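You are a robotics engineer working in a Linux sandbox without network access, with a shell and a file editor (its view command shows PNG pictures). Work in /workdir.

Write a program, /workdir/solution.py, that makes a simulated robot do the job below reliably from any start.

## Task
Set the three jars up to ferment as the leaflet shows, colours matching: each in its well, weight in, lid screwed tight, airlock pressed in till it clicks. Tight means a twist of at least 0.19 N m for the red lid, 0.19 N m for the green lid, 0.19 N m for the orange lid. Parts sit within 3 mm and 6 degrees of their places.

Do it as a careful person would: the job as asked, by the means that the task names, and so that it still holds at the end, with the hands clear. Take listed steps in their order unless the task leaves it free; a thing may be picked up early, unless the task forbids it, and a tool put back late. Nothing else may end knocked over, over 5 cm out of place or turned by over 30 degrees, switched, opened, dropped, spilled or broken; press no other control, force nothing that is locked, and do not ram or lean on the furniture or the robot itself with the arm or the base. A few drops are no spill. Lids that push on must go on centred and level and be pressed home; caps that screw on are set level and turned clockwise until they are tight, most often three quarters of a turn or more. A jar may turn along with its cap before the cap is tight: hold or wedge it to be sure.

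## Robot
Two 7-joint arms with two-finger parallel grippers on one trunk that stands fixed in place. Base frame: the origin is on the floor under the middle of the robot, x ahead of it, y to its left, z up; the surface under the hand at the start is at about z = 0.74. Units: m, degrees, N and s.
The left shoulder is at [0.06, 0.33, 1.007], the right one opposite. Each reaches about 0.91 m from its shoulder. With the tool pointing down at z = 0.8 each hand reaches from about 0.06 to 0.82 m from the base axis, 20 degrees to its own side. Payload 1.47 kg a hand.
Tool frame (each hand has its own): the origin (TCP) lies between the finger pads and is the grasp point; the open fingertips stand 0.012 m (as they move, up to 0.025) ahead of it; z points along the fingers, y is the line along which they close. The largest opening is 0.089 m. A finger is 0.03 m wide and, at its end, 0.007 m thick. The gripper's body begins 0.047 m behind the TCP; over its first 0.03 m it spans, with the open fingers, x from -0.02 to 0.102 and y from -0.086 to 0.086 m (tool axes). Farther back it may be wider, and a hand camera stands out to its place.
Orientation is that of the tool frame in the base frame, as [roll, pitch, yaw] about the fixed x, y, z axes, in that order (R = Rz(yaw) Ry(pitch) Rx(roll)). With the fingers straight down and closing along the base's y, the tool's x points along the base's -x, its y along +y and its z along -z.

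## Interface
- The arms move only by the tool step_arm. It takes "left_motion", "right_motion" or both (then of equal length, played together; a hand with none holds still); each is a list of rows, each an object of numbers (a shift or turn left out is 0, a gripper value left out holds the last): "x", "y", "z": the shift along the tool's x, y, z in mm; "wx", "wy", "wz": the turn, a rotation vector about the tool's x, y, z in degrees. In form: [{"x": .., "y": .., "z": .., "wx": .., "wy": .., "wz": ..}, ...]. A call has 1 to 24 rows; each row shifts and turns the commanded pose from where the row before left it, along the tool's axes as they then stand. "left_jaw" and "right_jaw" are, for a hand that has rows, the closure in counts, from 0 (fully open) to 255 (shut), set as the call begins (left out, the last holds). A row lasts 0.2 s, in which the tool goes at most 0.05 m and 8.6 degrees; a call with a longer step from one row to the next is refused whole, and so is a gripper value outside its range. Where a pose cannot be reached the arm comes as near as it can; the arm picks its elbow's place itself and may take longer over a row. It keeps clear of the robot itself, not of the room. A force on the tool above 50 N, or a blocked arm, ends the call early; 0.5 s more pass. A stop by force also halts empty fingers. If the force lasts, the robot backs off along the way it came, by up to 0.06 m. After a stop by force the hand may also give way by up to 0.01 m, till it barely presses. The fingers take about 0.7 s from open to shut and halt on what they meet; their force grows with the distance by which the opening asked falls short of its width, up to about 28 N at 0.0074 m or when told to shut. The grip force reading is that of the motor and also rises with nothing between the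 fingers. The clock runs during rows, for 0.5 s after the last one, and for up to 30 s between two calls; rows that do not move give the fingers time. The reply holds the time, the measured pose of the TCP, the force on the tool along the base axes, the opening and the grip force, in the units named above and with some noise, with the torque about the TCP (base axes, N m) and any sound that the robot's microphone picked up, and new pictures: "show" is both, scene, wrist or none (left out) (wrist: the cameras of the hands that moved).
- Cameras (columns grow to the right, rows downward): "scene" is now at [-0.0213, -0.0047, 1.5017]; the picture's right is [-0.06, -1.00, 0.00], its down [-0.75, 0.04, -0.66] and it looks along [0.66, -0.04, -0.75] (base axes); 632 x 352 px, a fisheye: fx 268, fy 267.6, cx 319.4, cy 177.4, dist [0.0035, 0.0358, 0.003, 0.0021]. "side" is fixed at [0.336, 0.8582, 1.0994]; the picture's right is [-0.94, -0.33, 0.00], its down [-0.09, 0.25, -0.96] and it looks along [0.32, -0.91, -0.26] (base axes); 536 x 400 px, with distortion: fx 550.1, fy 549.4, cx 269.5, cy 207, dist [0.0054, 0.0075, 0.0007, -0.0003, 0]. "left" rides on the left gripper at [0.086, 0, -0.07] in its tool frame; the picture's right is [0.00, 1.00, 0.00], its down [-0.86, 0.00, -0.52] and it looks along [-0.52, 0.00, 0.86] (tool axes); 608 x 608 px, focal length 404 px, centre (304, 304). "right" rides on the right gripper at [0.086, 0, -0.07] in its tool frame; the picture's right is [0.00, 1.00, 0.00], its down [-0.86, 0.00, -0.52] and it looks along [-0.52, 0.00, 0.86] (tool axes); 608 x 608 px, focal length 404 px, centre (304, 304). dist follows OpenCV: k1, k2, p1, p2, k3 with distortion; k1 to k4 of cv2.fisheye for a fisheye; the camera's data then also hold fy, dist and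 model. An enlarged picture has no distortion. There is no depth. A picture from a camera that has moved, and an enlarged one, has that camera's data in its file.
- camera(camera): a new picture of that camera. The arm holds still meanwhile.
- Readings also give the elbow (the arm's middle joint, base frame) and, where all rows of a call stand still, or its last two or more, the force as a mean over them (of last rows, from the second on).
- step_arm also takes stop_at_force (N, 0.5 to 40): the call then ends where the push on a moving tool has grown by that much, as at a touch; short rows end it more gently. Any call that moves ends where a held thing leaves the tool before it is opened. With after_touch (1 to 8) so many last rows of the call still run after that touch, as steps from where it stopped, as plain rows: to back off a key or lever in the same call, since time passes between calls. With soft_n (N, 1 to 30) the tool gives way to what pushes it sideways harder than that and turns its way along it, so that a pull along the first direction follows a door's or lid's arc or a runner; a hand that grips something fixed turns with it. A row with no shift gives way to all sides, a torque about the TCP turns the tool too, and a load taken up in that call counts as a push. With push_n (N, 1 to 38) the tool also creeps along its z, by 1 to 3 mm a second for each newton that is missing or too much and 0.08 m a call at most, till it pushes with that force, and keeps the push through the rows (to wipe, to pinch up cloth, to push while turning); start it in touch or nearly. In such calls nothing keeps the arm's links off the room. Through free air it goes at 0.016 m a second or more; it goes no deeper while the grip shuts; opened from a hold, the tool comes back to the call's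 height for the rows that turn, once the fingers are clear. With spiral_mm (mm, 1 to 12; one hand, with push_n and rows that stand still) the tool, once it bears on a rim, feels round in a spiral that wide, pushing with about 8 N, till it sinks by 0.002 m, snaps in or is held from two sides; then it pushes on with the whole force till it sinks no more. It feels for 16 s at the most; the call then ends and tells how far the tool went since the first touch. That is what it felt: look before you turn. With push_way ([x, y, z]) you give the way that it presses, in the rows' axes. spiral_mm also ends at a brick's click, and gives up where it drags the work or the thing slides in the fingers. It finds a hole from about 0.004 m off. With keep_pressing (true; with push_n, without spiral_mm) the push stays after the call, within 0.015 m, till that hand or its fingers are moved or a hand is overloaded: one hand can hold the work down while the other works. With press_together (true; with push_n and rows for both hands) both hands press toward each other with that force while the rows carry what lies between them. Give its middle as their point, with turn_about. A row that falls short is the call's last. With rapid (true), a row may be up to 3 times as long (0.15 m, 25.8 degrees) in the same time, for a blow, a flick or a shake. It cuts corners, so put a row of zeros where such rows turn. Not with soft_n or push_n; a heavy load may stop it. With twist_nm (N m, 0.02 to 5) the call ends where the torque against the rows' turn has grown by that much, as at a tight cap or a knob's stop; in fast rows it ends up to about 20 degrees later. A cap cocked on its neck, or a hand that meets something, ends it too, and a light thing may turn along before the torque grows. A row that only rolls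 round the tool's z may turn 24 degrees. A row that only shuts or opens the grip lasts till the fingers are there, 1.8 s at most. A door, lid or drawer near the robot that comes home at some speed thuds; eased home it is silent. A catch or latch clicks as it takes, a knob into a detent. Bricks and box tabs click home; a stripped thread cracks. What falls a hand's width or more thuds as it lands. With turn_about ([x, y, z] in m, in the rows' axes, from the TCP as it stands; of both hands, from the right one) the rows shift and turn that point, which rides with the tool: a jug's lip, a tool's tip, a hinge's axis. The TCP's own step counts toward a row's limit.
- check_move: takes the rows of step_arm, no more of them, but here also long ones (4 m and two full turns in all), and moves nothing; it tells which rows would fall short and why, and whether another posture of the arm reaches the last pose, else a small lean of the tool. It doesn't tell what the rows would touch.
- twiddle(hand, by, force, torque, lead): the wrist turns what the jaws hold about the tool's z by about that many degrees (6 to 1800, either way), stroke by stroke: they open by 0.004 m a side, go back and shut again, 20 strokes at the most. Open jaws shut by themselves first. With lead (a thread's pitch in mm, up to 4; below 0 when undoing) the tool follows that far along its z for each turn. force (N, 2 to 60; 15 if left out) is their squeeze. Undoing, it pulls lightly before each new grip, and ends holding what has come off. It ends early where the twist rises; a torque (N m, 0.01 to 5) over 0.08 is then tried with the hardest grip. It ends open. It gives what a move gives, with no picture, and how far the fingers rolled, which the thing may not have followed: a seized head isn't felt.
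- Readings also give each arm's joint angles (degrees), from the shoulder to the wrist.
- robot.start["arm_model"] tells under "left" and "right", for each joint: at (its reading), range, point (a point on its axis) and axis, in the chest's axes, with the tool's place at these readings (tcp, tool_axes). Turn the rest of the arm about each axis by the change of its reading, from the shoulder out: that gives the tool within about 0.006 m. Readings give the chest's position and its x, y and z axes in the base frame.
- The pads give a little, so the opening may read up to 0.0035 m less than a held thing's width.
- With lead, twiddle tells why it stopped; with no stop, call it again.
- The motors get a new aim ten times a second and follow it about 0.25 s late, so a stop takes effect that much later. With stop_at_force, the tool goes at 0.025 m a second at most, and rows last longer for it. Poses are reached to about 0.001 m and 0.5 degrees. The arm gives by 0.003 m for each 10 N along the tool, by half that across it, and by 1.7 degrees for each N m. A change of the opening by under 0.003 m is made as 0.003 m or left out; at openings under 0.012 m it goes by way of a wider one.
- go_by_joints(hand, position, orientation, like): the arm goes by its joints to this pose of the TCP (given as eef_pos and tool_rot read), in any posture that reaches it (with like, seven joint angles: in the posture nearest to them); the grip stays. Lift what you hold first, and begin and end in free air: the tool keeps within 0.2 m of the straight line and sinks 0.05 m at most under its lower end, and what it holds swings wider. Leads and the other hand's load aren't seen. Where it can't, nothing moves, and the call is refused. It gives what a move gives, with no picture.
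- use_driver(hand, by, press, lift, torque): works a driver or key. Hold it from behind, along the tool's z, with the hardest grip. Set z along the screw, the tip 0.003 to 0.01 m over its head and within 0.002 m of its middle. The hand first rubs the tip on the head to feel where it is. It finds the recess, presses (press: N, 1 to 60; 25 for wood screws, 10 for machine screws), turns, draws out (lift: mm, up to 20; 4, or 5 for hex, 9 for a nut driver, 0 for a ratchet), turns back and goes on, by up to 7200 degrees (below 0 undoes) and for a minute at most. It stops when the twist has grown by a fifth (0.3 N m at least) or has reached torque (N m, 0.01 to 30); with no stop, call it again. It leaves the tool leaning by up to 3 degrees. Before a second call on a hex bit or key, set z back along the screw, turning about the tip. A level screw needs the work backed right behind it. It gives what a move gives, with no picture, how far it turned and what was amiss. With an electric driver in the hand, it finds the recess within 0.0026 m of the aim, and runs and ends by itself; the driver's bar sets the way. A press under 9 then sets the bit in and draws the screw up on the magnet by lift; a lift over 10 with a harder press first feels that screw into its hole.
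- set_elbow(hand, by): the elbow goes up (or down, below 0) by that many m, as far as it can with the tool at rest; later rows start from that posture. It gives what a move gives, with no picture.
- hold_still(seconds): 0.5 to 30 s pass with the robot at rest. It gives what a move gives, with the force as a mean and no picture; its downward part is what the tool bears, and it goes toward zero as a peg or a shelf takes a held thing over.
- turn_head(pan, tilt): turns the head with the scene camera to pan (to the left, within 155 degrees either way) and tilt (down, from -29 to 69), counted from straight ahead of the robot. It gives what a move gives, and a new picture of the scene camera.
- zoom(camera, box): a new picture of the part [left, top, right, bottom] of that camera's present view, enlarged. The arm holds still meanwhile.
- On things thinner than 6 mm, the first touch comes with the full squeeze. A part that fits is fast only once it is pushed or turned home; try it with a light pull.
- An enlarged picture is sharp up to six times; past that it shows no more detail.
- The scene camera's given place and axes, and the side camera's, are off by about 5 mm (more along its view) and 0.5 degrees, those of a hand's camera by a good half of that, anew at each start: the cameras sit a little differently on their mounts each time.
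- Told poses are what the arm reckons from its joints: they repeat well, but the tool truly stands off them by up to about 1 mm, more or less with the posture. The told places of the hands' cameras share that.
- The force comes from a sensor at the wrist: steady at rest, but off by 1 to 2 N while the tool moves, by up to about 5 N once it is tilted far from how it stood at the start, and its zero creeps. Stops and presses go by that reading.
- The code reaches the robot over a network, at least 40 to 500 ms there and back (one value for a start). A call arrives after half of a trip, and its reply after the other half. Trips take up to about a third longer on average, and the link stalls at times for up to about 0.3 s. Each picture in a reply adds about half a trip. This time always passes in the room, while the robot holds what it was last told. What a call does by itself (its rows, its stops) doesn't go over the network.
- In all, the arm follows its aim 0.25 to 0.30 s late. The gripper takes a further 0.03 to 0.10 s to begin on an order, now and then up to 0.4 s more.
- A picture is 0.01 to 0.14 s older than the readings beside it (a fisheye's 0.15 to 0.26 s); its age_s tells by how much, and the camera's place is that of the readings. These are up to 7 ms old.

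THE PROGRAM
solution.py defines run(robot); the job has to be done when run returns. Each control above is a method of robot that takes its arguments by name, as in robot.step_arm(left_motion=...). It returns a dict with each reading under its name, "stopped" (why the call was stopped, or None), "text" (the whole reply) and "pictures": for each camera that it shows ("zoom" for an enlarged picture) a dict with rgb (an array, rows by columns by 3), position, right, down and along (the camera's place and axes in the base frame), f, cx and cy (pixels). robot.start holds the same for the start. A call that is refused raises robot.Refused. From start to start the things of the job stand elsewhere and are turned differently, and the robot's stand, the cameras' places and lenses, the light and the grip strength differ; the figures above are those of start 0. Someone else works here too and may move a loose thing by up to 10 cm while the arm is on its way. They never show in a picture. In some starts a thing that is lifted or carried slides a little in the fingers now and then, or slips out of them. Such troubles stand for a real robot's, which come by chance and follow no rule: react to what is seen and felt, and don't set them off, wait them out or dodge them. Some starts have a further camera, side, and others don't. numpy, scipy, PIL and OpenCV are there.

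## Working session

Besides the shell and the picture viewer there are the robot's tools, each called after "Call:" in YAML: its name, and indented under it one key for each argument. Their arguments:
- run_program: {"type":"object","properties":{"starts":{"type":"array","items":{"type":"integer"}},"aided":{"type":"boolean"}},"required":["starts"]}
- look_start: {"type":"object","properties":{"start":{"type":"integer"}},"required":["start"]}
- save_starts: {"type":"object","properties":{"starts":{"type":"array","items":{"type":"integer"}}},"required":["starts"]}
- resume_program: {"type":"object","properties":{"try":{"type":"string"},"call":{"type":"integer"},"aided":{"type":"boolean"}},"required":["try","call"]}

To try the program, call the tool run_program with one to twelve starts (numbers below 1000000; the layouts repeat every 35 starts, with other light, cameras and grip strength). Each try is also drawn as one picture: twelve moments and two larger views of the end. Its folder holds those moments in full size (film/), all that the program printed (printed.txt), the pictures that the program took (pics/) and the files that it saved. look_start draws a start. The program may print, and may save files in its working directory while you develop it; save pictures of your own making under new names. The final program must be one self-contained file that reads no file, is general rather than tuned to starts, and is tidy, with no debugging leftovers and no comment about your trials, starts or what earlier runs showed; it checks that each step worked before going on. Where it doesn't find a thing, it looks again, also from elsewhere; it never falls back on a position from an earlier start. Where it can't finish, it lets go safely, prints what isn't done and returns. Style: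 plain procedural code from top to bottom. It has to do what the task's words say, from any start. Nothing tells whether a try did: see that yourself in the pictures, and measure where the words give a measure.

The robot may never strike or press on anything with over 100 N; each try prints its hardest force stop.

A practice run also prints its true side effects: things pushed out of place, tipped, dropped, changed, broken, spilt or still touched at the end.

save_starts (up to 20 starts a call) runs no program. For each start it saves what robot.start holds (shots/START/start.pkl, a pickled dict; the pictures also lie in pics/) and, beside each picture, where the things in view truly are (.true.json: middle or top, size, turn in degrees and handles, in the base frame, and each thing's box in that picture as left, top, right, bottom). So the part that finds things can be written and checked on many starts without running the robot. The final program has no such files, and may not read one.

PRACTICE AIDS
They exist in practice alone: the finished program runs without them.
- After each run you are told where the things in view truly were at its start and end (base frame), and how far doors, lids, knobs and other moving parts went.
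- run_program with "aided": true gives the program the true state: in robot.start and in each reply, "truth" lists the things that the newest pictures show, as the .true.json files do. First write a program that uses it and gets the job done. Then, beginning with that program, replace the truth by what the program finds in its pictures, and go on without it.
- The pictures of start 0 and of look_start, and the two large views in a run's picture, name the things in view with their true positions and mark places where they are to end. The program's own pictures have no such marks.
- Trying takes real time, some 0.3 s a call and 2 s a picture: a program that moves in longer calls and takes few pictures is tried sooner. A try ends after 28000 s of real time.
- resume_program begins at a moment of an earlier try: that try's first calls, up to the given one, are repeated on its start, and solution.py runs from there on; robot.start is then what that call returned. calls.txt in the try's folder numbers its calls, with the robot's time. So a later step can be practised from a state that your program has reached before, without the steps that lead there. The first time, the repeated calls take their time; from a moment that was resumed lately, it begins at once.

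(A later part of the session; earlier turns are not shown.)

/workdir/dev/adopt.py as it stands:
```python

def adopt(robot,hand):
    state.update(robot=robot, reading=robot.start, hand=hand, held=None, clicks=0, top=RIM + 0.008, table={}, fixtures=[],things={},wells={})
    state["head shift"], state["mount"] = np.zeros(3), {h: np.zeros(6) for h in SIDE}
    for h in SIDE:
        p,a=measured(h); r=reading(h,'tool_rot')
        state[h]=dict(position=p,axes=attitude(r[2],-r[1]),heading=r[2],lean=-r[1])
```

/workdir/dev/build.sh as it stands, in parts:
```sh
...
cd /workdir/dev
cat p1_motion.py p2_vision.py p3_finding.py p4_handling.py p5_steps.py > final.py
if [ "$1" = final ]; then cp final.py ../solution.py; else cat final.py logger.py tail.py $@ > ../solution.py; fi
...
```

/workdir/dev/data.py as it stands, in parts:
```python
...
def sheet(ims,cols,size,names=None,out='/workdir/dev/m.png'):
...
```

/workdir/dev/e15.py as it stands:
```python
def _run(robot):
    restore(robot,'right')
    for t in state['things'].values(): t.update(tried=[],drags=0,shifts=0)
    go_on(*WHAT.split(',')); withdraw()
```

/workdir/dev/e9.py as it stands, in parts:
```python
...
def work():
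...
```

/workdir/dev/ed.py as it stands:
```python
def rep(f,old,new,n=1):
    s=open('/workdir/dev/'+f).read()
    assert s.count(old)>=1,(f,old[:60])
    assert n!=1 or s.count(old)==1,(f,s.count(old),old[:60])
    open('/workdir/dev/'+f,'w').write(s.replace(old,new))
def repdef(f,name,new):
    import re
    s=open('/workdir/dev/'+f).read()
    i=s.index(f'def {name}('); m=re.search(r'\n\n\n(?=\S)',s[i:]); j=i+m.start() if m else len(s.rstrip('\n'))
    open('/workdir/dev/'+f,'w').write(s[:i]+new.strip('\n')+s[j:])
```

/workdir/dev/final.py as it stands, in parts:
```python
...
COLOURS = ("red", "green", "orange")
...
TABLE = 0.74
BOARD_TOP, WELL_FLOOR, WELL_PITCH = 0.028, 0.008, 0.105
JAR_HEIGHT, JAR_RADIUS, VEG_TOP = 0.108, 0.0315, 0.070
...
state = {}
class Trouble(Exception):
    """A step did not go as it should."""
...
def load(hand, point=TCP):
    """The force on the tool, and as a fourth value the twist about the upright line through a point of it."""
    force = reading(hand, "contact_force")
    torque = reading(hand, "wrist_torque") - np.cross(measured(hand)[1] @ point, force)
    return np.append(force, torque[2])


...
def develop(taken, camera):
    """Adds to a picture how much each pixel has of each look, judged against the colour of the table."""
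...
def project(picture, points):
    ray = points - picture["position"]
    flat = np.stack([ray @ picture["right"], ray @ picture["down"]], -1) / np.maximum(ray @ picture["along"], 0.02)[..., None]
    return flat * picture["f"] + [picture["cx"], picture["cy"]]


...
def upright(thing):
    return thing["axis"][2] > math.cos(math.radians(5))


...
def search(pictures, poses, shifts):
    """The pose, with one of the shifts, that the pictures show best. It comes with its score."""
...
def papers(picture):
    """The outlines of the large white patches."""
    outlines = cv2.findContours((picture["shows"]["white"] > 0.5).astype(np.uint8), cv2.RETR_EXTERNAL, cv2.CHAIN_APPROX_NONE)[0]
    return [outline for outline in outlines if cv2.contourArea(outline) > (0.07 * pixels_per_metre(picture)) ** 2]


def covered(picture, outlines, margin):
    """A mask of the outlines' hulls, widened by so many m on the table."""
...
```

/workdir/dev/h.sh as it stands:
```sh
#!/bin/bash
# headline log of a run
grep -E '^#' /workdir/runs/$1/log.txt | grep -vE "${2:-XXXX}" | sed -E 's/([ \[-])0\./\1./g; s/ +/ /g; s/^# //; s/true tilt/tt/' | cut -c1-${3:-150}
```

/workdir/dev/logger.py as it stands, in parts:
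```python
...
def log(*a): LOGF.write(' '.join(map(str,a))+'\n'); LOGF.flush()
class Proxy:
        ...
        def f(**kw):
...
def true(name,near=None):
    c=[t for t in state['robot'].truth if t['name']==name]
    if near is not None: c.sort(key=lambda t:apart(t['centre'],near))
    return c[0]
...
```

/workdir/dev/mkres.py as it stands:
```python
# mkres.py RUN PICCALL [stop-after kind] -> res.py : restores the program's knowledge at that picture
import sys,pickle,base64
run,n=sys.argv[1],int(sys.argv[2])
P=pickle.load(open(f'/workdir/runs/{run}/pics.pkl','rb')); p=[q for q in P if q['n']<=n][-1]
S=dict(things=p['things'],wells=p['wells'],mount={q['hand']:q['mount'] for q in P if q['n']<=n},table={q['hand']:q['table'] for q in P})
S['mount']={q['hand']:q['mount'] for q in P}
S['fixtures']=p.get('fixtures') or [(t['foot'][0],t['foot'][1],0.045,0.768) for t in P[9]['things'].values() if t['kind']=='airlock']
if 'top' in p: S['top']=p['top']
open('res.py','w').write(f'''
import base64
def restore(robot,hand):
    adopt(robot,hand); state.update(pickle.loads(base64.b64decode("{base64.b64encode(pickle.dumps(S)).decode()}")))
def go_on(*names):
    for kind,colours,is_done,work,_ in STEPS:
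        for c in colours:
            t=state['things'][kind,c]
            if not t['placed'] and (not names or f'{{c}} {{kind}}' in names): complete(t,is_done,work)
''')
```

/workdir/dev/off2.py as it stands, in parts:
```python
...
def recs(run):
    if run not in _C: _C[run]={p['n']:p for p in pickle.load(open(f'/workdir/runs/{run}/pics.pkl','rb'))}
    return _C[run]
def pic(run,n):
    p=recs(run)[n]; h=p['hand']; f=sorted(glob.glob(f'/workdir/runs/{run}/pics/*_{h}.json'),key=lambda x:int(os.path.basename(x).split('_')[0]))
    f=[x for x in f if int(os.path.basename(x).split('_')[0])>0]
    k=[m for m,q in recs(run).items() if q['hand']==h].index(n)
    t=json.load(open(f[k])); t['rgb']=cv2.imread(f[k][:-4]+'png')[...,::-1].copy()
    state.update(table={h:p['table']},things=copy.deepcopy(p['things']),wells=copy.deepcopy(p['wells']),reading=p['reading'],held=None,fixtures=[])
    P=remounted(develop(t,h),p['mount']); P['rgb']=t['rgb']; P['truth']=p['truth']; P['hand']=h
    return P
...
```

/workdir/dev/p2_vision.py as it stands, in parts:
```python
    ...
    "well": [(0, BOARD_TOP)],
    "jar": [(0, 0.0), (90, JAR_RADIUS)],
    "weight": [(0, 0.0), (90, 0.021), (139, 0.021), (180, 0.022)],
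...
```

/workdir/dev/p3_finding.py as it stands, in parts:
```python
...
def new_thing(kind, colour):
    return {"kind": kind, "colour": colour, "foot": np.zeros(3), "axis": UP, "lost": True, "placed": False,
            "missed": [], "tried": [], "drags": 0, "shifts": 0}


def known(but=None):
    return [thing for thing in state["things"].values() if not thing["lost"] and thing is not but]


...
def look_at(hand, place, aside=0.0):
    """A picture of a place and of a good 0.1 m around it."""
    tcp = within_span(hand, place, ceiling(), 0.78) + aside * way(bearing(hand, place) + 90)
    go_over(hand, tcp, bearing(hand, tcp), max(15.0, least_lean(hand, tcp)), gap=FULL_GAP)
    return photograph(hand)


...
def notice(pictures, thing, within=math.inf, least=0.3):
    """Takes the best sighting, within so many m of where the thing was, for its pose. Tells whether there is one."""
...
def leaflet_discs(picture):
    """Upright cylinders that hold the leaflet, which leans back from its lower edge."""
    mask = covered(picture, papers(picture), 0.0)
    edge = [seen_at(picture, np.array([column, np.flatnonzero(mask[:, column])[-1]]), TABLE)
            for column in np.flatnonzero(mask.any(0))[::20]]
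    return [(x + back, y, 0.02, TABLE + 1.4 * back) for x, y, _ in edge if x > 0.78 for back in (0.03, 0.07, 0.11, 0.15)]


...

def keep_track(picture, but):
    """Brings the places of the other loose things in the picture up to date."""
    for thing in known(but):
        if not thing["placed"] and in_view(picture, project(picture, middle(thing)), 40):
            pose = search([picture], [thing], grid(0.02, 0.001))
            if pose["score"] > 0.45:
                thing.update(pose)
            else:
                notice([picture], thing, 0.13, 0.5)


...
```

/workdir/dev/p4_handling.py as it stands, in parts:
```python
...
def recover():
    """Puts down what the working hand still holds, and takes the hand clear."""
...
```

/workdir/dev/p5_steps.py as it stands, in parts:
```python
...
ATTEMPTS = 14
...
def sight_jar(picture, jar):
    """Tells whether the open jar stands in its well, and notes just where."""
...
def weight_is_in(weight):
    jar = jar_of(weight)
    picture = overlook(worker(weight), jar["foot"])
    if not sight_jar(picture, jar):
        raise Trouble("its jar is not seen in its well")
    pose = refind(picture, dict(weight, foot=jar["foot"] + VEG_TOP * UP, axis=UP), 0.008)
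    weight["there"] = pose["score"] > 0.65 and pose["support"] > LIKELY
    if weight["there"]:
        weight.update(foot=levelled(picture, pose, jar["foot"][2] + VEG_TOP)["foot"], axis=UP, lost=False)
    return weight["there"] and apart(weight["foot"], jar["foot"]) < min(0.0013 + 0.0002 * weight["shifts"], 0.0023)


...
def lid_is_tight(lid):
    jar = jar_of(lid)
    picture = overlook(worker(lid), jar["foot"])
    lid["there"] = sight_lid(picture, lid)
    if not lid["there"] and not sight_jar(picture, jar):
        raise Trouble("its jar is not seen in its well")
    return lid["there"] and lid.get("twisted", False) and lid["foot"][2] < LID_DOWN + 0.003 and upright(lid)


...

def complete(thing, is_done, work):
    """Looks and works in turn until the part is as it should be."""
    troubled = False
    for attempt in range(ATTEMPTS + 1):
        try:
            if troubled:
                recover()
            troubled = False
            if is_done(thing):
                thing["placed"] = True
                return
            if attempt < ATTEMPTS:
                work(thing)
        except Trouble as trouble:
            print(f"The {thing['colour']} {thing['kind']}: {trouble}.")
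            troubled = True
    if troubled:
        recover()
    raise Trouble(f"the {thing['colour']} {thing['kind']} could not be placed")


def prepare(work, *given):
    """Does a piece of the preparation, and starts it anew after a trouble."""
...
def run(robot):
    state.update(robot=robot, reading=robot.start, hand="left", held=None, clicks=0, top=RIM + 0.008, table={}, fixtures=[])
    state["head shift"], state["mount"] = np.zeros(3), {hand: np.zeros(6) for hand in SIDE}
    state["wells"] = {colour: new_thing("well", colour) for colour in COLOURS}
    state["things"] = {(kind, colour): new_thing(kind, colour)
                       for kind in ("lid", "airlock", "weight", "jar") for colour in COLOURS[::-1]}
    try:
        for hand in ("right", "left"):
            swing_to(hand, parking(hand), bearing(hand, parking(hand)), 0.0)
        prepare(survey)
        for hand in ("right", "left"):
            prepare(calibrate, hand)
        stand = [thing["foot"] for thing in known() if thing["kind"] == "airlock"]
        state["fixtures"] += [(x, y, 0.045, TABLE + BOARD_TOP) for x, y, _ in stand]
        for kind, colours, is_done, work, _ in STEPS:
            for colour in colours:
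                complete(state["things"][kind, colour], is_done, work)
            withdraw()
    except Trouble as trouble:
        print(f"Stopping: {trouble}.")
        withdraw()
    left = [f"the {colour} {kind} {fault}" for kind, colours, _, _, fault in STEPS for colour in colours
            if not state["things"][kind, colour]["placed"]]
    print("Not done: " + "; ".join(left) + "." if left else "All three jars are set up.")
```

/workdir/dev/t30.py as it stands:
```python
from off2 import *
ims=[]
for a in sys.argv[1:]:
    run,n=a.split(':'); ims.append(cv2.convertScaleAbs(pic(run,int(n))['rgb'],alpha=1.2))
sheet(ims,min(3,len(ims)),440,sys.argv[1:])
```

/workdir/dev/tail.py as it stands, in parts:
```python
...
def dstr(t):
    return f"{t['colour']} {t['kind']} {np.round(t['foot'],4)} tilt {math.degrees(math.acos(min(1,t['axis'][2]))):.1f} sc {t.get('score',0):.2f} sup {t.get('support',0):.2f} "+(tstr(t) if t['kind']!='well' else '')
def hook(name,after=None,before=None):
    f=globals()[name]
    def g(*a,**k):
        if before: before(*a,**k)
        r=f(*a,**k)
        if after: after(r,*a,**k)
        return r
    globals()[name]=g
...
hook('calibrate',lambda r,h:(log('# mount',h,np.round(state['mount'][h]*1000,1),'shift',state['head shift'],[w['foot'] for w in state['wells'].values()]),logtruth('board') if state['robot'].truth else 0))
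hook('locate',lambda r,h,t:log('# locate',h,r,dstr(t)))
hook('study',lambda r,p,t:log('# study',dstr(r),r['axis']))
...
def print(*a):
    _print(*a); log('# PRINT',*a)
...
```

```bash
cd /workdir/dev; ./h.sh 038_start155 'study' 170;  python3 mkres.py 034_start117 501; echo "WHAT='red airlock'" > what.py; ./build.sh adopt.py res.py e15.py what.py; sed -n 498,503p ../runs/034_start117/calls.txt
```

```text
LOOK weight_is_in False red
locate left True red weight [.712 .1267 .758 ] tilt 64.3 sc .77 sup .69 err [ . -.4 -.2] tt 64 z .734
grip red weight left off -73 lean 60 cost 200 RELAY
PRINT The red weight: the fingers met something.
RECOVER
LOOK weight_is_in False red
locate left True red weight [.7119 .1266 .758 ] tilt 64.1 sc .76 sup .75 err [-.1 -.5 -.2] tt 64 z .734
grip red weight left off -73 lean 60 cost 260 RELAY
PRINT The red weight: the fingers met something.
RECOVER
LOOK weight_is_in False red
locate left True red weight [.7118 .1266 .758 ] tilt 64.1 sc .76 sup .75 err [ .8 -.5 -.2] tt 64 z .734
dragged red weight [.7054 .1508 .758 ] tilt 64.1 sc .76 sup .75 err [ 13.3 -36.3 10.8] tt 139 z .725
locate left True red weight [.6897 .2026 .7612] tilt 139.0 sc .79 sup .81 err [ .2 -1.2 .9] tt 139 z .725
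grip red weight left off -58 lean 20 cost 157 RELAY
picked red weight [.6892 .2021 .7612] tilt 139.0 sc .79 sup .81 err [ .7 -.7 .9] tt 139 z .725
inspect [-10.6 .5 8. ] lean 158.9 best .50 err [-. -.7 -.9] tt 139 z .777
put down red weight [.6204 .3202 .7611] tilt 98.7 sc .79 sup .81 err [ 2.2 -3. -.6] tt 96 z .731
locate left True red weight [.6185 .3229 .7614] tilt 96.0 sc .79 sup .78 err [ .4 -.2 .2] tt 96 z .731
grip red weight left off 0 lean -20 cost 124 RELAY
picked red weight [.6187 .3225 .7614] tilt 96.0 sc .79 sup .78 err [ .7 -.6 .2] tt 96 z .731
inspect [-7.2 .4 13.3] lean 76.1 best .77 err [-.5 -.4 -.1] tt 96 z .781
put down red weight [.5801 .4003 .7523] tilt 16.0 sc .79 sup .78 err [-1.4 7.3 11.9] tt 0 z .74
locate left True red weight [.5815 .3951 .74 ] tilt .0 sc .88 sup 1.00 err [ .5 -.9 . ] tt 0 z .74
grip red weight left off -7 lean 5 cost 1 direct
picked red weight [.5815 .3949 .74 ] tilt .0 sc .88 sup 1.00 err [ .5 -.1 . ] tt 0 z .74
inspect [-2.2 .3 41.7] lean 5.0 best .77 err [ .1 -.2 -.7] tt 0 z .79
inspect [-2.2 .3 41.7] lean 5.0 best .60 err [-.6 .5 -1.2] tt 0 z .871
LOOK weight_is_in False red weight [.7182 .0538 .818 ] tilt .0 sc .88 sup 1.00 err [-.8 -1.2 . ] tt 0 z .818
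LOOK weight_is_in False red weight [.7193 .053 .818 ] tilt .0 sc .88 sup 1.00 err [-.7 -1. . ] tt 0 z .818
LOOK weight_is_in False red weight [.7169 .0526 .818 ] tilt .0 sc .88 sup 1.00 err [-.1 -1.4 . ] tt 0 z .818
LOOK weight_is_in True red weight [.719 .0542 .818 ] tilt .0 sc .88 sup 1.00 err [ . -.8 . ] tt 0 z .818
1547 ../solution.py
498 933.9 s step_arm
499 935.4 s step_arm
500 938.1 s step_arm
501 938.3 s camera
502 941.6 s step_arm
503 941.7 s camera
```

Call:
resume_program:
  try: "034_start117"
  call: 500
  aided: true

```text
start 117: the program ran to its end; ended at 1730 s after 421 calls; force stops 0; side effects: none; picture: runs/039_start117/film.png
truly, at the start (base frame, m): jar board middle [0.685, -0.05, 0.754], turned -90.0 degrees; beet jar middle [0.876, 0.27, 0.794], turned -47.0 degrees; glass weight middle [0.675, 0.242, 0.751], turned -74.0 degrees; bean jar middle [0.637, 0.409, 0.794], turned -114.0 degrees; glass weight middle [0.501, 0.239, 0.751], turned -85.0 degrees; carrot jar middle [0.827, 0.108, 0.794], turned -68.0 degrees; glass weight middle [0.503, 0.097, 0.751], turned -80.0 degrees; red lid middle [0.645, -0.493, 0.75], turned -92.0 degrees; red airlock middle [0.74, -0.364, 0.793], turned -80.0 degrees; green lid middle [0.607, -0.379, 0.75], turned -53.0 degrees; green airlock middle [0.752, -0.433, 0.793], turned -80.0 degrees; orange lid middle [0.521, -0.201, 0.75], turned -65.0 degrees; orange airlock middle [0.728, -0.295, 0.793], turned -80.0 degrees
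truly, at the end (base frame, m): jar board middle [0.686, -0.049, 0.754], turned -90.0 degrees; beet jar middle [0.687, 0.057, 0.802], turned -74.0 degrees; glass weight middle [0.689, 0.055, 0.829], turned -87.0 degrees; bean jar middle [0.687, -0.049, 0.802], turned -173.0 degrees; glass weight middle [0.687, -0.051, 0.829], turned -112.0 degrees; carrot jar middle [0.687, -0.154, 0.802], turned -88.0 degrees; glass weight middle [0.688, -0.154, 0.829], turned -111.0 degrees; red lid middle [0.687, 0.057, 0.854], turned -89.0 degrees; red airlock middle [0.687, 0.057, 0.89], turned 55.0 degrees; green lid middle [0.687, -0.049, 0.854], turned -46.0 degrees; green airlock middle [0.751, -0.435, 0.793], turned -77.0 degrees; orange lid middle [0.687, -0.154, 0.854], turned -108.0 degrees; orange airlock middle [0.726, -0.296, 0.793], turned -69.0 degrees
The red airlock: something is in the hand's way.
The red airlock: something is in the hand's way.
The red airlock: the fingers met something.
The red airlock: something is in the hand's way.
The red airlock: something is in the hand's way.
The red airlock: something is in the hand's way.
The red airlock: something is in the hand's way.
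The red airlock: the fingers met something.
The red airlock: the fingers met something.
The red airlock: the fingers met something.
The red airlock: something is in the hand's way.
The red airlock: something is in the hand's way.
calls 421 t 1730.3 real 752 cpu 55
```

```bash
cd /workdir/dev; ./h.sh 039_start117 'study' 170 | head -50
```

```text
LOOK airlock_is_home False red
locate right True red airlock [ .781 -.3328 .7522] tilt 85.1 sc .55 sup .76 err [ 1.6 .4 -.2] tt 83 z .729
dragged red airlock [ .806 -.3328 .7522] tilt 85.1 sc .55 sup .76 err [26.6 1.4 -.2] tt 88 z .732
locate right True red airlock [ .7809 -.334 .7546] tilt 88.0 sc .59 sup .92 err [2.1 .1 .1] tt 88 z .732
dragged red airlock [ .8059 -.334 .7546] tilt 88.0 sc .59 sup .92 err [23.1 -.9 .1] tt 88 z .735
locate right True red airlock [ .7833 -.3339 .753 ] tilt 87.0 sc .62 sup 1.00 err [ 1.7 -.5 -.8] tt 88 z .735
dragged red airlock [ .8083 -.3339 .753 ] tilt 87.0 sc .62 sup 1.00 err [26.7 -.5 -.8] tt 89 z .735
locate right True red airlock [ .7856 -.3336 .7539] tilt 88.0 sc .57 sup .89 err [ 2.8 -.4 -.7] tt 89 z .735
grip red airlock right off -59 lean 60 cost 523 RELAY
PRINT The red airlock: something is in the hand's way.
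RECOVER
LOOK airlock_is_home False red
locate right True red airlock [ .7855 -.3337 .7546] tilt 88.0 sc .58 sup .92 err [ 2.7 -.6 . ] tt 89 z .735
grip red airlock right off -59 lean 60 cost 580 RELAY
PRINT The red airlock: something is in the hand's way.
RECOVER
LOOK airlock_is_home False red
locate right True red airlock [ .7854 -.3337 .7539] tilt 88.0 sc .61 sup .89 err [ 2.6 -.5 -.7] tt 89 z .735
dragged red airlock [ .8104 -.3337 .7539] tilt 88.0 sc .61 sup .89 err [27.6 -.5 -.7] tt 89 z .735
locate right True red airlock [ .7834 -.334 .7529] tilt 87.3 sc .62 sup .98 err [ 2. -.5 -1.1] tt 89 z .735
grip red airlock right off -72 lean 60 cost 551 RELAY
PRINT The red airlock: the fingers met something.
RECOVER
LOOK airlock_is_home False red
locate right True red airlock [ .7862 -.3335 .7549] tilt 88.0 sc .60 sup .86 err [ 3.4 -.4 .4] tt 89 z .735
grip red airlock right off -59 lean 60 cost 591 RELAY
PRINT The red airlock: something is in the hand's way.
RECOVER
LOOK airlock_is_home False red
locate right True red airlock [ .7824 -.3345 .7531] tilt 87.4 sc .62 sup .99 err [ 1.4 -.9 -1. ] tt 89 z .735
dragged red airlock [ .8074 -.3345 .7531] tilt 87.4 sc .62 sup .99 err [26.4 -.9 -1. ] tt 89 z .735
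locate right True red airlock [ .7825 -.3344 .7531] tilt 87.2 sc .59 sup .98 err [ 1.6 -.8 -.9] tt 89 z .735
grip red airlock right off -71 lean 60 cost 519 RELAY
PRINT The red airlock: something is in the hand's way.
RECOVER
LOOK airlock_is_home False red
locate right True red airlock [ .7833 -.3343 .7541] tilt 87.7 sc .59 sup .95 err [ 1.9 -.9 -.2] tt 89 z .735
grip red airlock right off -72 lean 60 cost 602 RELAY
PRINT The red airlock: something is in the hand's way.
RECOVER
LOOK airlock_is_home False red
locate right True red airlock [ .7827 -.3347 .753 ] tilt 87.3 sc .59 sup .99 err [ 1.7 -1.1 -1.1] tt 89 z .735
dragged red airlock [ .8077 -.3347 .753 ] tilt 87.3 sc .59 sup .99 err [26.7 -1.1 -1.1] tt 89 z .735
locate right True red airlock [ .7832 -.3343 .7537] tilt 87.5 sc .60 sup .97 err [ 2. -.8 -.5] tt 89 z .735
grip red airlock right off -71 lean 60 cost 538 RELAY
PRINT The red airlock: something is in the hand's way.
RECOVER
LOOK airlock_is_home False red
locate right True red airlock [ .7828 -.3345 .7534] tilt 87.6 sc .62 sup .99 err [ 1.7 -1. -.9] tt 89 z .735
grip red airlock right off -71 lean 60 cost 586 RELAY
```

```bash
cd /workdir/dev; grep -v PIC ../runs/039_start117/log.txt | sed -E 's/ T [^g]*g/ g/; s/ q [-0-9 ]*//' | cut -c1-140 | sed -n 7,24p; grep -n PIC ../runs/039_start117/log.txt | head -8 | tr '\n' ' '; ./h.sh 039_start117 'study|RECOVER|LOOK' 150 | tail -22; python3 t30.py 039_start117:4 039_start117:6 039_start117:8
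```

```text
# locate right True red airlock [ 0.781  -0.3328  0.7522] tilt 85.1 sc 0.55 sup 0.76 err [ 1.6  0.4 -0.2] true tilt 83 z 0.729
9 948.8 r 0.7941 -0.4084 0.9815 | 180.0 -30.0 8.5 F -0.7 -0.6 -0.5 g 0.0
10 955.2 r 0.7939 -0.4105 0.8618 | 180.0 -30.0 8.5 F -0.8 -0.3 -0.6 g 0.0
11 958.4 r 0.7931 -0.4104 0.8089 | 180.0 -29.9 8.5 F -0.8 -0.4 -0.6 g 0.0stopped in row 13 (right hand): the force on the tool changed by as
12 959.3 r 0.7931 -0.4104 0.8066 | -180.0 -30.0 8.5 F -0.5 -0.4 -0.3 g 0.0
13 960.4 r 0.7985 -0.4105 0.8051 | -180.0 -30.0 8.5 F -0.6 -0.3 -0.3 g 0.0
14 961.5 r 0.8047 -0.411 0.8042 | -180.0 -30.1 8.6 F -1.6 -0.6 1.3 g 0.0
15 962.6 r 0.8097 -0.4109 0.8037 | 179.9 -30.1 8.6 F -2.8 -0.7 2.8 g 0.0
16 963.7 r 0.8152 -0.411 0.8027 | 179.9 -30.1 8.6 F -2.2 -0.4 2.2 g 0.0
17 965.0 r 0.8209 -0.4107 0.8017 | 180.0 -30.0 8.6 F -1.8 -0.4 1.2 g 0.0
18 966.1 r 0.8263 -0.4111 0.8014 | 180.0 -30.1 8.5 F -2.2 -0.5 2.1 g 0.0
19 967.5 r 0.8317 -0.4105 0.8004 | 180.0 -30.0 8.6 F -2.0 -0.4 1.2 g 0.0
20 968.6 r 0.8377 -0.4106 0.7994 | 180.0 -30.1 8.6 F -2.2 -0.8 2.3 g 0.0
21 969.7 r 0.843 -0.4101 0.7986 | -180.0 -30.0 8.5 F -2.8 -0.6 2.5 g 0.0
22 971.0 r 0.843 -0.4101 0.7986 | 180.0 -30.1 8.5 F -2.7 -0.7 2.4 g 0.0
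23 973.7 r 0.8435 -0.4098 0.9805 | -180.0 -29.9 8.5 F -0.9 -0.3 -0.8 g 0.0
# dragged red airlock [ 0.806  -0.3328  0.7522] tilt 85.1 sc 0.55 sup 0.76 err [26.6  1.4 -0.2] true tilt 88 z 0.732
24 975.1 r 0.818 -0.4117 0.9815 | -179.9 -21.3 -6.2 F -1.0 -0.5 -0.3 g 0.0889
2:  PIC 2 right 5:  PIC 4 right 7:  PIC 6 right 9:  PIC 8 right 29:  PIC 25 right 31:  PIC 27 right 33:  PIC 29 right 53:  PIC 46 right locate right True red airlock [ .7832 -.3342 .753 ] tilt 87.4 sc .58 sup .97 err [ 2.3 -.6 -1.1] tt 89 z .735
dragged red airlock [ .8082 -.3342 .753 ] tilt 87.4 sc .58 sup .97 err [27.3 -.6 -1.1] tt 89 z .735
locate right True red airlock [ .7834 -.3343 .7531] tilt 87.4 sc .60 sup .95 err [ 2.3 -.8 -1. ] tt 89 z .735
grip red airlock right off -71 lean 60 cost 530 RELAY
PRINT The red airlock: something is in the hand's way.
locate right True red airlock [ .7832 -.3349 .7539] tilt 86.9 sc .60 sup .97 err [ 2.4 -1.3 .2] tt 89 z .735
grip red airlock right off -71 lean 60 cost 570 RELAY
PRINT The red airlock: something is in the hand's way.
locate right True red airlock [ .7865 -.3335 .7553] tilt 88.0 sc .60 sup .83 err [ 3.7 -.3 .7] tt 89 z .735
dragged red airlock [ .8065 -.3335 .7553] tilt 88.0 sc .60 sup .83 err [12.7 -.3 .7] tt 88 z .734
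locate right True red airlock [ .7952 -.3342 .7547] tilt 88.0 sc .60 sup .82 err [ 1.4 -1. .1] tt 88 z .734
grip red airlock right off 13 lean 20 cost 550 RELAY
picked red airlock [ .7944 -.3339 .7547] tilt 88.0 sc .60 sup .82 err [.6 .3 .1] tt 88 z .734
inspect [ -.3 -41.6 8.5] lean 14.2 best .44 err [ .2 .2 -.4] tt 88 z .842
put down red airlock [ .5994 -.3409 .7541] tilt 88.1 sc .60 sup .82 err [11.5 -1.4 -.5] tt 88 z .733
locate right True red airlock [ .5919 -.3403 .753 ] tilt 87.3 sc .59 sup .79 err [ 2.2 -.7 -1.1] tt 88 z .733
grip red airlock right off -87 lean -30 cost 21 direct
picked red airlock [ .591 -.3402 .753 ] tilt 87.3 sc .59 sup .79 err [ .3 -.6 -1.1] tt 88 z .733
inspect [-38.1 -.1 44.5] lean 57.2 best .69 err [ .9 .4 -1.2] tt 88 z .785
inspect [-36.3 -.1 44.1] lean 57.2 best .86 err [.9 .2 1.1] tt 1 z .891
press 22.0 clicks 0 [-1.4 -.1 22.2] 11 z .9041
press 42.0 clicks 1 [-.8 -.5 25.1] 13 z .9589
```

View /workdir/dev/m.png

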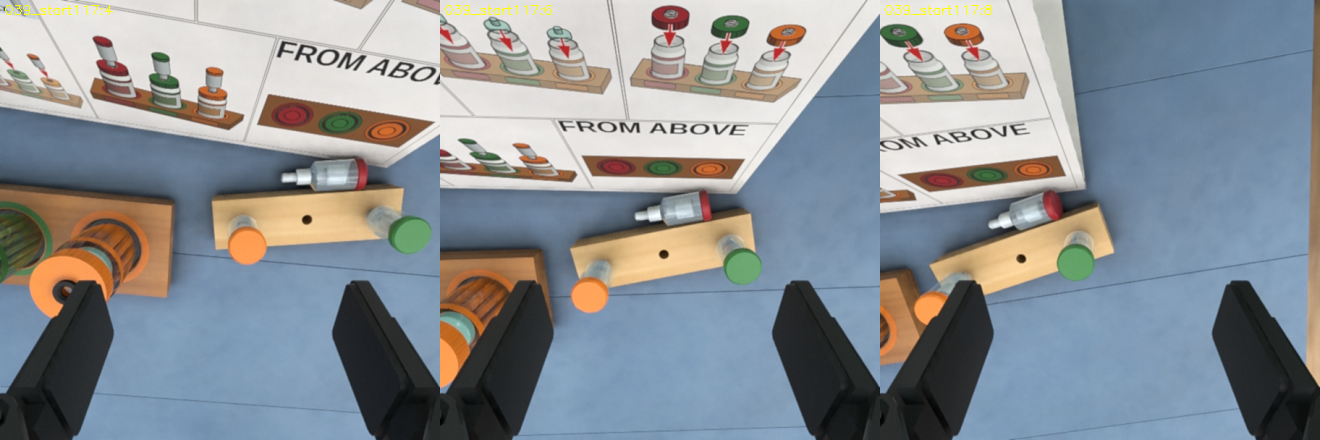

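```bash
cd /workdir/dev; cat > t45.py <<'E'
from off2 import *
ims=[]
for a in sys.argv[1:]:
    run,n=a.split(':'); P=pic(run,int(n)); F=recs(run)[int(n)]['fixtures']; print(len(F),np.round([f for f in F if f[3]<0.79],3).tolist())
    im=cv2.convertScaleAbs(P['rgb'],alpha=1.1)
    for x,y,r,top in F:
        pts=np.array([[x+r*math.cos(t),y+r*math.sin(t),top] for t in np.linspace(0,6.28,24)])
        cv2.polylines(im,[project(P,pts).astype(np.int32)],True,(255,0,255) if top<0.79 else (0,200,0),1)
    ims.append(im)
sheet(ims,min(3,len(ims)),608,sys.argv[1:])
E
python3 t45.py 039_start117:4 039_start117:8; python3 - <<'E'
import json,glob
for s in (0,3,12):
    T=json.load(open(glob.glob(f'/workdir/shots/{s}/pics/*scene.true.json')[0]))
    T=T if isinstance(T,list) else T.get('things',T)
    print({t['name']:(t.get('centre'),t.get('size')) for t in T if 'jar' not in t['name'] and 'lid' not in t['name'] and 'weight' not in t['name']})
E
```

```text
47 [[0.86, -0.028, 0.02, 0.782], [0.855, -0.058, 0.02, 0.782], [0.849, -0.088, 0.02, 0.782], [0.844, -0.117, 0.02, 0.782], [0.84, -0.147, 0.02, 0.782], [0.833, -0.176, 0.02, 0.782], [0.829, -0.205, 0.02, 0.782], [0.822, -0.234, 0.02, 0.782], [0.818, -0.263, 0.02, 0.782], [0.814, -0.291, 0.02, 0.782], [0.818, -0.469, 0.02, 0.782], [0.73, -0.297, 0.045, 0.768], [0.903, -0.535, 0.045, 0.768], [0.743, -0.366, 0.045, 0.768]]
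47 [[0.86, -0.028, 0.02, 0.782], [0.855, -0.058, 0.02, 0.782], [0.849, -0.088, 0.02, 0.782], [0.844, -0.117, 0.02, 0.782], [0.84, -0.147, 0.02, 0.782], [0.833, -0.176, 0.02, 0.782], [0.829, -0.205, 0.02, 0.782], [0.822, -0.234, 0.02, 0.782], [0.818, -0.263, 0.02, 0.782], [0.814, -0.291, 0.02, 0.782], [0.818, -0.469, 0.02, 0.782], [0.73, -0.297, 0.045, 0.768], [0.903, -0.535, 0.045, 0.768], [0.743, -0.366, 0.045, 0.768]]
{'red airlock': ([0.758, -0.377, 0.793], [0.033, 0.033, 0.083]), 'green airlock': ([0.737, -0.443, 0.793], [0.033, 0.033, 0.083]), 'orange airlock': ([0.779, -0.31, 0.793], [0.033, 0.033, 0.083]), 'airlock stand': ([0.758, -0.377, 0.754], [0.2, 0.055, 0.028])}
{'red airlock': ([0.734, -0.34, 0.793], [0.033, 0.033, 0.083]), 'green airlock': ([0.726, -0.409, 0.793], [0.033, 0.033, 0.083]), 'orange airlock': ([0.741, -0.27, 0.793], [0.033, 0.033, 0.083]), 'airlock stand': ([0.734, -0.34, 0.754], [0.2, 0.055, 0.028])}
{'red airlock': ([0.74, -0.364, 0.793], [0.033, 0.033, 0.083]), 'green airlock': ([0.752, -0.433, 0.793], [0.033, 0.033, 0.083]), 'orange airlock': ([0.728, -0.295, 0.793], [0.033, 0.033, 0.083])}
```

View /workdir/dev/m.png

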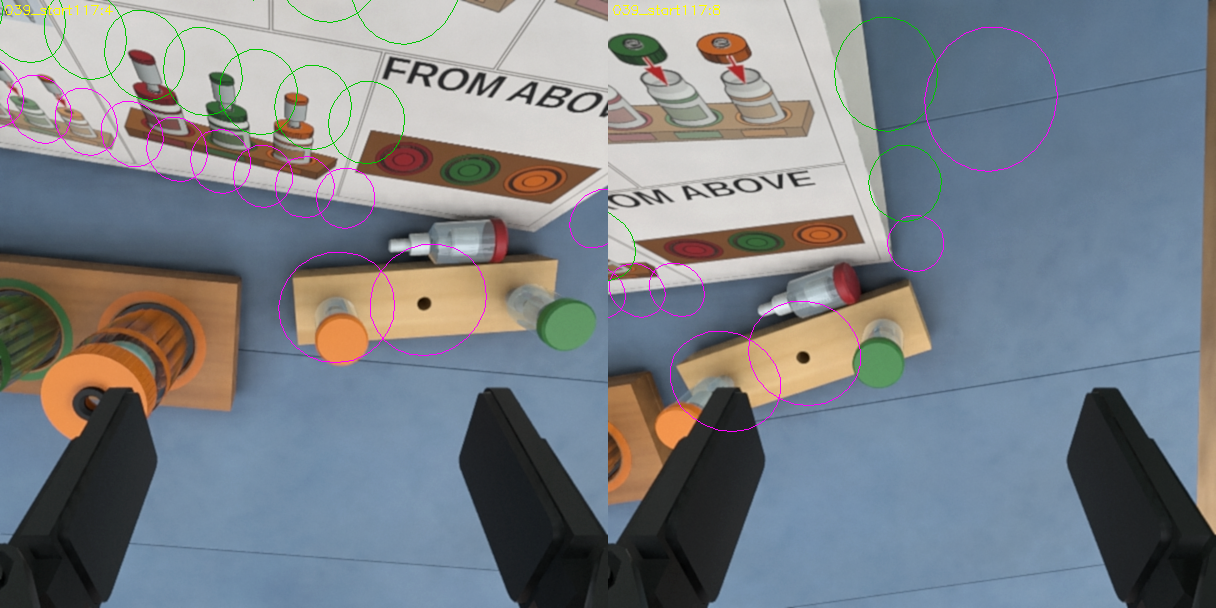

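```bash
cd /workdir/dev; cat > t46.py <<'E'
import glob,re,os,pickle,numpy as np
n=0
for d in sorted(glob.glob('/workdir/runs/0*_start*')):
    f=d+'/log.txt'; r=os.path.basename(d)
    if not os.path.exists(f) or int(r[:3])<26: continue
    L=[l for l in open(f) if l.startswith('# survey')]
    n+=bool(L)
    for l in L:
        m=re.search(r'err \[\s*(\S+)\s+(\S+)\s+(\S+?)\s*\]',l)
        if (m and np.hypot(float(m[1]),float(m[2]))>30) or 'LOST' in l: print(r,l[9:130].strip())
print(n)
E
python3 t46.py; ls /workdir/shots; ls ../runs/034_start117/pics | head -8; cat reg.py
```

```text
026_start12 green airlock [0. 0. 0.] tilt 0.0 sc 0.00 sup 0.00 err [-752.   433.  -751.5] true tilt 0 z 0.752 LOST
026_start50 green airlock [ 0.8298 -0.2412  0.752 ] tilt 0.0 sc 0.38 sup 0.00 err [ 99.8 229.8   0.5] true tilt 0 z 0.752
031_start81 green airlock [ 0.9092 -0.5504  0.754 ] tilt 88.0 sc 0.55 sup 0.00 err [108.5 -73.5 -37.6] true tilt 0 z 0.752
034_start117 green airlock [ 0.9029 -0.5364  0.754 ] tilt 88.0 sc 0.48 sup 0.00 err [119.1 -76.8 -37.6] true tilt 0 z 0.752
035_start141 red jar [0.8074 0.2381 0.74  ] tilt 0.0 sc 0.64 sup 0.00 err [-17.6 -24.9   0. ] true tilt 0 z 0.74
52
0
1
10
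105
106
107
108
109
11
110
111
112
113
114
115
116
117
118
119
12
120
121
122
123
124
13
14
15
16
17
18
19
2
3
4
5
6
7
70
71
72
73
74
75
76
77
78
79
8
80
81
82
83
84
85
86
87
88
89
9
000_left.json
000_left.png
000_right.json
000_right.png
000_scene.json
000_scene.png
000_side.json
000_side.png
# regression: scores of things at their true places in the recorded look pictures, with the light scaled
from off2 import *
from multiprocessing import Pool
import re
GAINS=[float(g) for g in sys.argv[1].split(',')]
def looks(run):
    n=None
    for l in open(f'/workdir/runs/{run}/log.txt'):
        if l.startswith('  PIC'): n=int(l.split()[1])
        m=re.match(r'# LOOK (\w+) (\w+) (\w+)',l) or re.match(r'# locate \w+ (True) (\w+) (\w+)',l)
        if m: yield n,m.groups()
def one(run):
    out=collections.defaultdict(list)
    for n,(a,b,c) in looks(run):
        P0=pic(run,n); h=P0['hand']; tab=state['table'][h]
        for gain in GAINS:
            state['table'][h]=tab*gain; P=develop(dict(P0,rgb=np.clip(P0['rgb']*gain,0,255)),h)
            def put(k,*v): out[k,gain].append((*v,f'{run}:{n}'))
            if a=='True':
                t=tru(P0,c,b,state['things'][c,b]['foot'])
                if t and t['tilt']<2: p=refind(P,t,0.006); put(f'loose {c} {b if c!="weight" else ""}',p['score'],p['support'])
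                continue
            j=tru(P0,'jar',c); lid=tru(P0,'lid',c); al=tru(P0,'airlock',c)
            if a=='jar_is_set' and b=='False' and (not j or abs(j['foot'][2]-0.748)>0.002):
                p=refind(P,dict(new_thing('mouth',c),foot=at(state['wells'][c]['foot'],0.748)),0.02); put('NO mouth '+c,p['score'],-p['support'])
            if not j or abs(j['foot'][2]-0.748)>0.002: continue
            on=lid and apart(lid['foot'],j['foot'])<0.005
            if not on:
                p=refind(P,dict(j,kind='mouth'),0.01); put('mouth '+c,p['score'],p['support'])
                w=tru(P0,'weight',c,j['foot']); p=refind(P,dict(new_thing('weight',c),foot=j['foot']+VEG_TOP*UP),0.008)
                put(('weight in ' if w and apart(w['foot'],j['foot'])<0.01 else 'NO weight in ')+c,p['score'],p['support'])
                put('NO lid '+c,search([P],[dict(new_thing('lid',c),foot=at(j['foot'],z)) for z in (LID_DOWN,RIM)],grid(0.025,0.001))['score'],0)
            else:
                hole=sample(P['shows'][c],project(P,lid['foot']+LID_HEIGHT*UP+grid(0.006,0.001))[None]).mean()
                if al and apart(al['foot'],j['foot'])<0.005: put('airlock in '+c,hole,0)
                else: p=refind(P,lid,0.01); put('lid on '+c,p['score'],p['support']); put('NO airlock '+c,hole,0)
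    return out
runs=[r for r in sorted(os.listdir('/workdir/runs')) if any(r.startswith(a) for a in sys.argv[2:])]
with Pool(2) as p: O=p.map(one,runs)
for key in sorted({k for o in O for k in o}):
    v=[x for o in O for x in o.get(key,[])]; s=np.array([x[:2] for x in v]); w=s[:,0].argmax() if key[0].startswith('NO') else s[:,0].argmin()
    print(f'{key[0]:22s} x{key[1]} n{len(v):3d} score {s[w,0]:.2f} med {np.median(s[:,0]):.2f} sup {s[:,1].min():.2f} med {np.median(s[:,1]):.2f} {v[w][2]}')
```

```bash
cd /workdir/dev; cat > t47.py <<'E'
from off2 import *
def tiles(run):
    state['table']={}; out=[]
    for f in sorted(glob.glob(f'/workdir/runs/{run}/pics/*zoom*.json'))[:2]:
        t=json.load(open(f)); t['rgb']=cv2.imread(f[:-4]+'png')[...,::-1].copy(); P=develop(t,'scene'); P['rgb']=t['rgb']; out.append(P)
    return out
if __name__=='__main__':
    ims=[]
    for run in sys.argv[1:]:
        P=tiles(run)[1]; mask=covered(P,papers(P),0.0); im=P['rgb'].copy()
        cv2.drawContours(im,cv2.findContours(mask.astype(np.uint8),cv2.RETR_EXTERNAL,cv2.CHAIN_APPROX_NONE)[0],-1,(255,0,255),1)
        ims.append(im)
    sheet(ims,2,700,sys.argv[1:])
E
python3 t47.py 034_start117 031_start81 026_start50 035_start155
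```

```text
(no output)
```

View /workdir/dev/m.png

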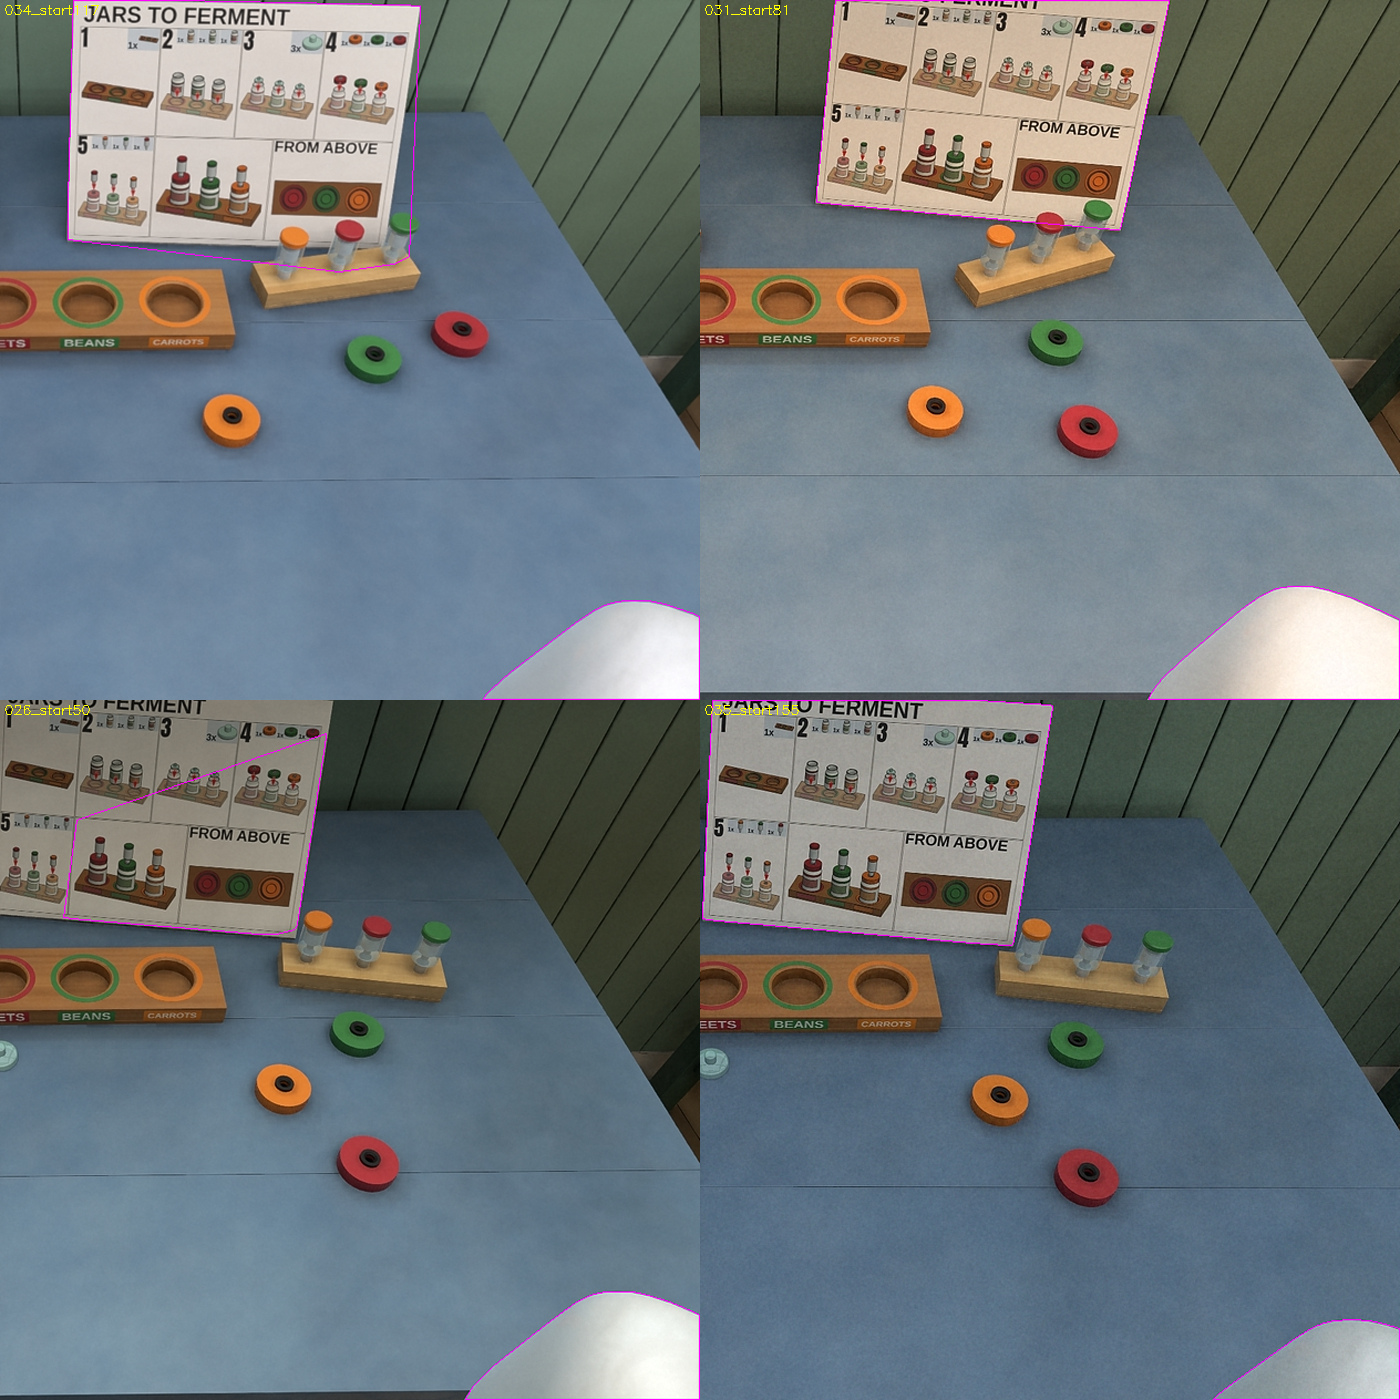

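```bash
cd /workdir/dev; python3 - <<'E'
from ed import *
rep('p3_finding.py','''    return [(x + back, y, 0.02, TABLE + 1.4 * back) for x, y, _ in edge if x > 0.78 for back in (0.03, 0.07, 0.11, 0.15)]''',
'''    return [(max(x, 0.78) + back, y, 0.02, TABLE + 1.4 * back) for x, y, _ in edge if x > 0.7 for back in (0.025, 0.07, 0.11, 0.15)]''')
rep('p3_finding.py','''def keep_track(''','''def find_stand():
    """Looks at the airlocks from above, where the leaflet is not behind them, and notes their stand among the fixtures."""
    airlocks = [thing for thing in known() if thing["kind"] == "airlock"]
    if airlocks:
        picture = look_at("right", max(airlocks, key=credit)["foot"])
        airlocks = [state["things"]["airlock", colour] for colour in COLOURS]
        feet = [airlock["foot"] for airlock in airlocks if notice([picture], airlock) and upright(airlock)]
        for first, second in itertools.combinations(feet, 2):
            state["fixtures"] += [(*(first + share * (second - first))[:2], 0.034, TABLE + BOARD_TOP) for share in np.linspace(0, 1, 4)]


def keep_track(''')
rep('p5_steps.py','''        for hand in ("right", "left"):
            prepare(calibrate, hand)
        stand = [thing["foot"] for thing in known() if thing["kind"] == "airlock"]
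        state["fixtures"] += [(x, y, 0.045, TABLE + BOARD_TOP) for x, y, _ in stand]
''','''        prepare(calibrate, "right")
        prepare(find_stand)
        prepare(calibrate, "left")
''')
rep('tail.py',"hook('locate',","hook('find_stand',lambda r:[log('# stand',dstr(state['things']['airlock',c])) for c in COLOURS])\nhook('locate',")
E
grep -E '^#|PIC' ../runs/035_start158/log.txt | sed -n '/picked orange lid/,+14p' | cut -c1-160; grep -E 'TRUE' ../runs/036_start158/log.txt | tail -2; tail -3 ../runs/035_start158/calls.txt
```

```text
# picked orange lid [ 0.4804 -0.1476  0.74  ] tilt 0.0 sc 0.70 sup 0.87 err [-0.6 -0.6 -0. ] true tilt 0 z 0.74
  PIC 351 right
# inspect [-5.8 -0.  24.6] lean -0.2 best 0.86 err [ 0.  -0.4  0.1] true tilt 0 z 0.795
  PIC 355 right
# inspect [-5.8 -0.  24.6] lean -0.2 best 0.74 err [-1.  -2.2 -0.2] true tilt 3 z 0.867
  PIC 359 right
# inspect [-5.8 -0.  24.6] lean -0.2 best 0.71 err [-0.1 -1.8 -0.8] true tilt 2 z 0.874
# PRINT The orange lid: the fingers did not close on it.
# RECOVER
  PIC 375 right
# PRINT The orange lid: its jar is not seen in its well.
# RECOVER
  PIC 379 right
# PRINT The orange lid: its jar is not seen in its well.
# RECOVER
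   TRUE carrot jar [0.723, -0.144, 0.808] -176.0 34 [0.743, 0.873]
   TRUE orange lid [0.701, -0.151, 0.876] -83.0 1 [0.865, 0.887]
412 662.5 s step_arm
413 663.3 s step_arm
414 666.9 s step_arm
```

```bash
cd /workdir/dev; python3 - <<'E'
from ed import *
rep('p3_finding.py','if notice([picture], airlock) and upright','if notice([picture], airlock, least=0.45) and upright')
rep('p3_finding.py','''"missed": [], "tried": [], "drags": 0, "shifts": 0}''','''"missed": [], "tried": [], "attempts": 0, "drags": 0, "shifts": 0}''')
rep('p5_steps.py','''    if not sight_jar(picture, jar):
        raise Trouble("its jar is not seen in its well")
    pose''','''    if not sight_jar(picture, jar):
        complete(jar, jar_is_set, set_jar)
        raise Trouble("its jar was not seen in its well")
    pose''')
rep('p5_steps.py','''    if not lid["there"] and not sight_jar(picture, jar):
        raise Trouble("its jar is not seen in its well")''','''    if not lid["there"] and not sight_jar(picture, jar):
        complete(state["things"]["weight", lid["colour"]], weight_is_in, put_weight_in)
        raise Trouble("its jar was not seen in its well")''')
repdef('p5_steps.py','complete','''
def complete(thing, is_done, work):
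    """Looks and works in turn until the part is as it should be."""
    thing["placed"] = troubled = False
    while thing["attempts"] <= ATTEMPTS:
        try:
            if troubled:
                recover()
            troubled = False
            if is_done(thing):
                thing["placed"] = True
                return
            if thing["attempts"] < ATTEMPTS:
                work(thing)
        except Trouble as trouble:
            print(f"The {thing['colour']} {thing['kind']}: {trouble}.")
            troubled = True
        thing["attempts"] += 1
    if troubled:
        recover()
    raise Trouble(f"the {thing['colour']} {thing['kind']} could not be placed")
''')
rep('p2_vision.py','''"jar": [(0, 0.0), (90, JAR_RADIUS)],''','''"jar": [(0, 0.0), (90, JAR_RADIUS), (36, 0.023)],''')
rep('e15.py','drags=0','attempts=0,drags=0')
E
python3 mkres.py 035_start158 375; echo "WHAT='orange lid'" > what.py; ./build.sh adopt.py res.py e15.py what.py; python3 t30.py 035_start158:375
```

```text
1561 ../solution.py
```

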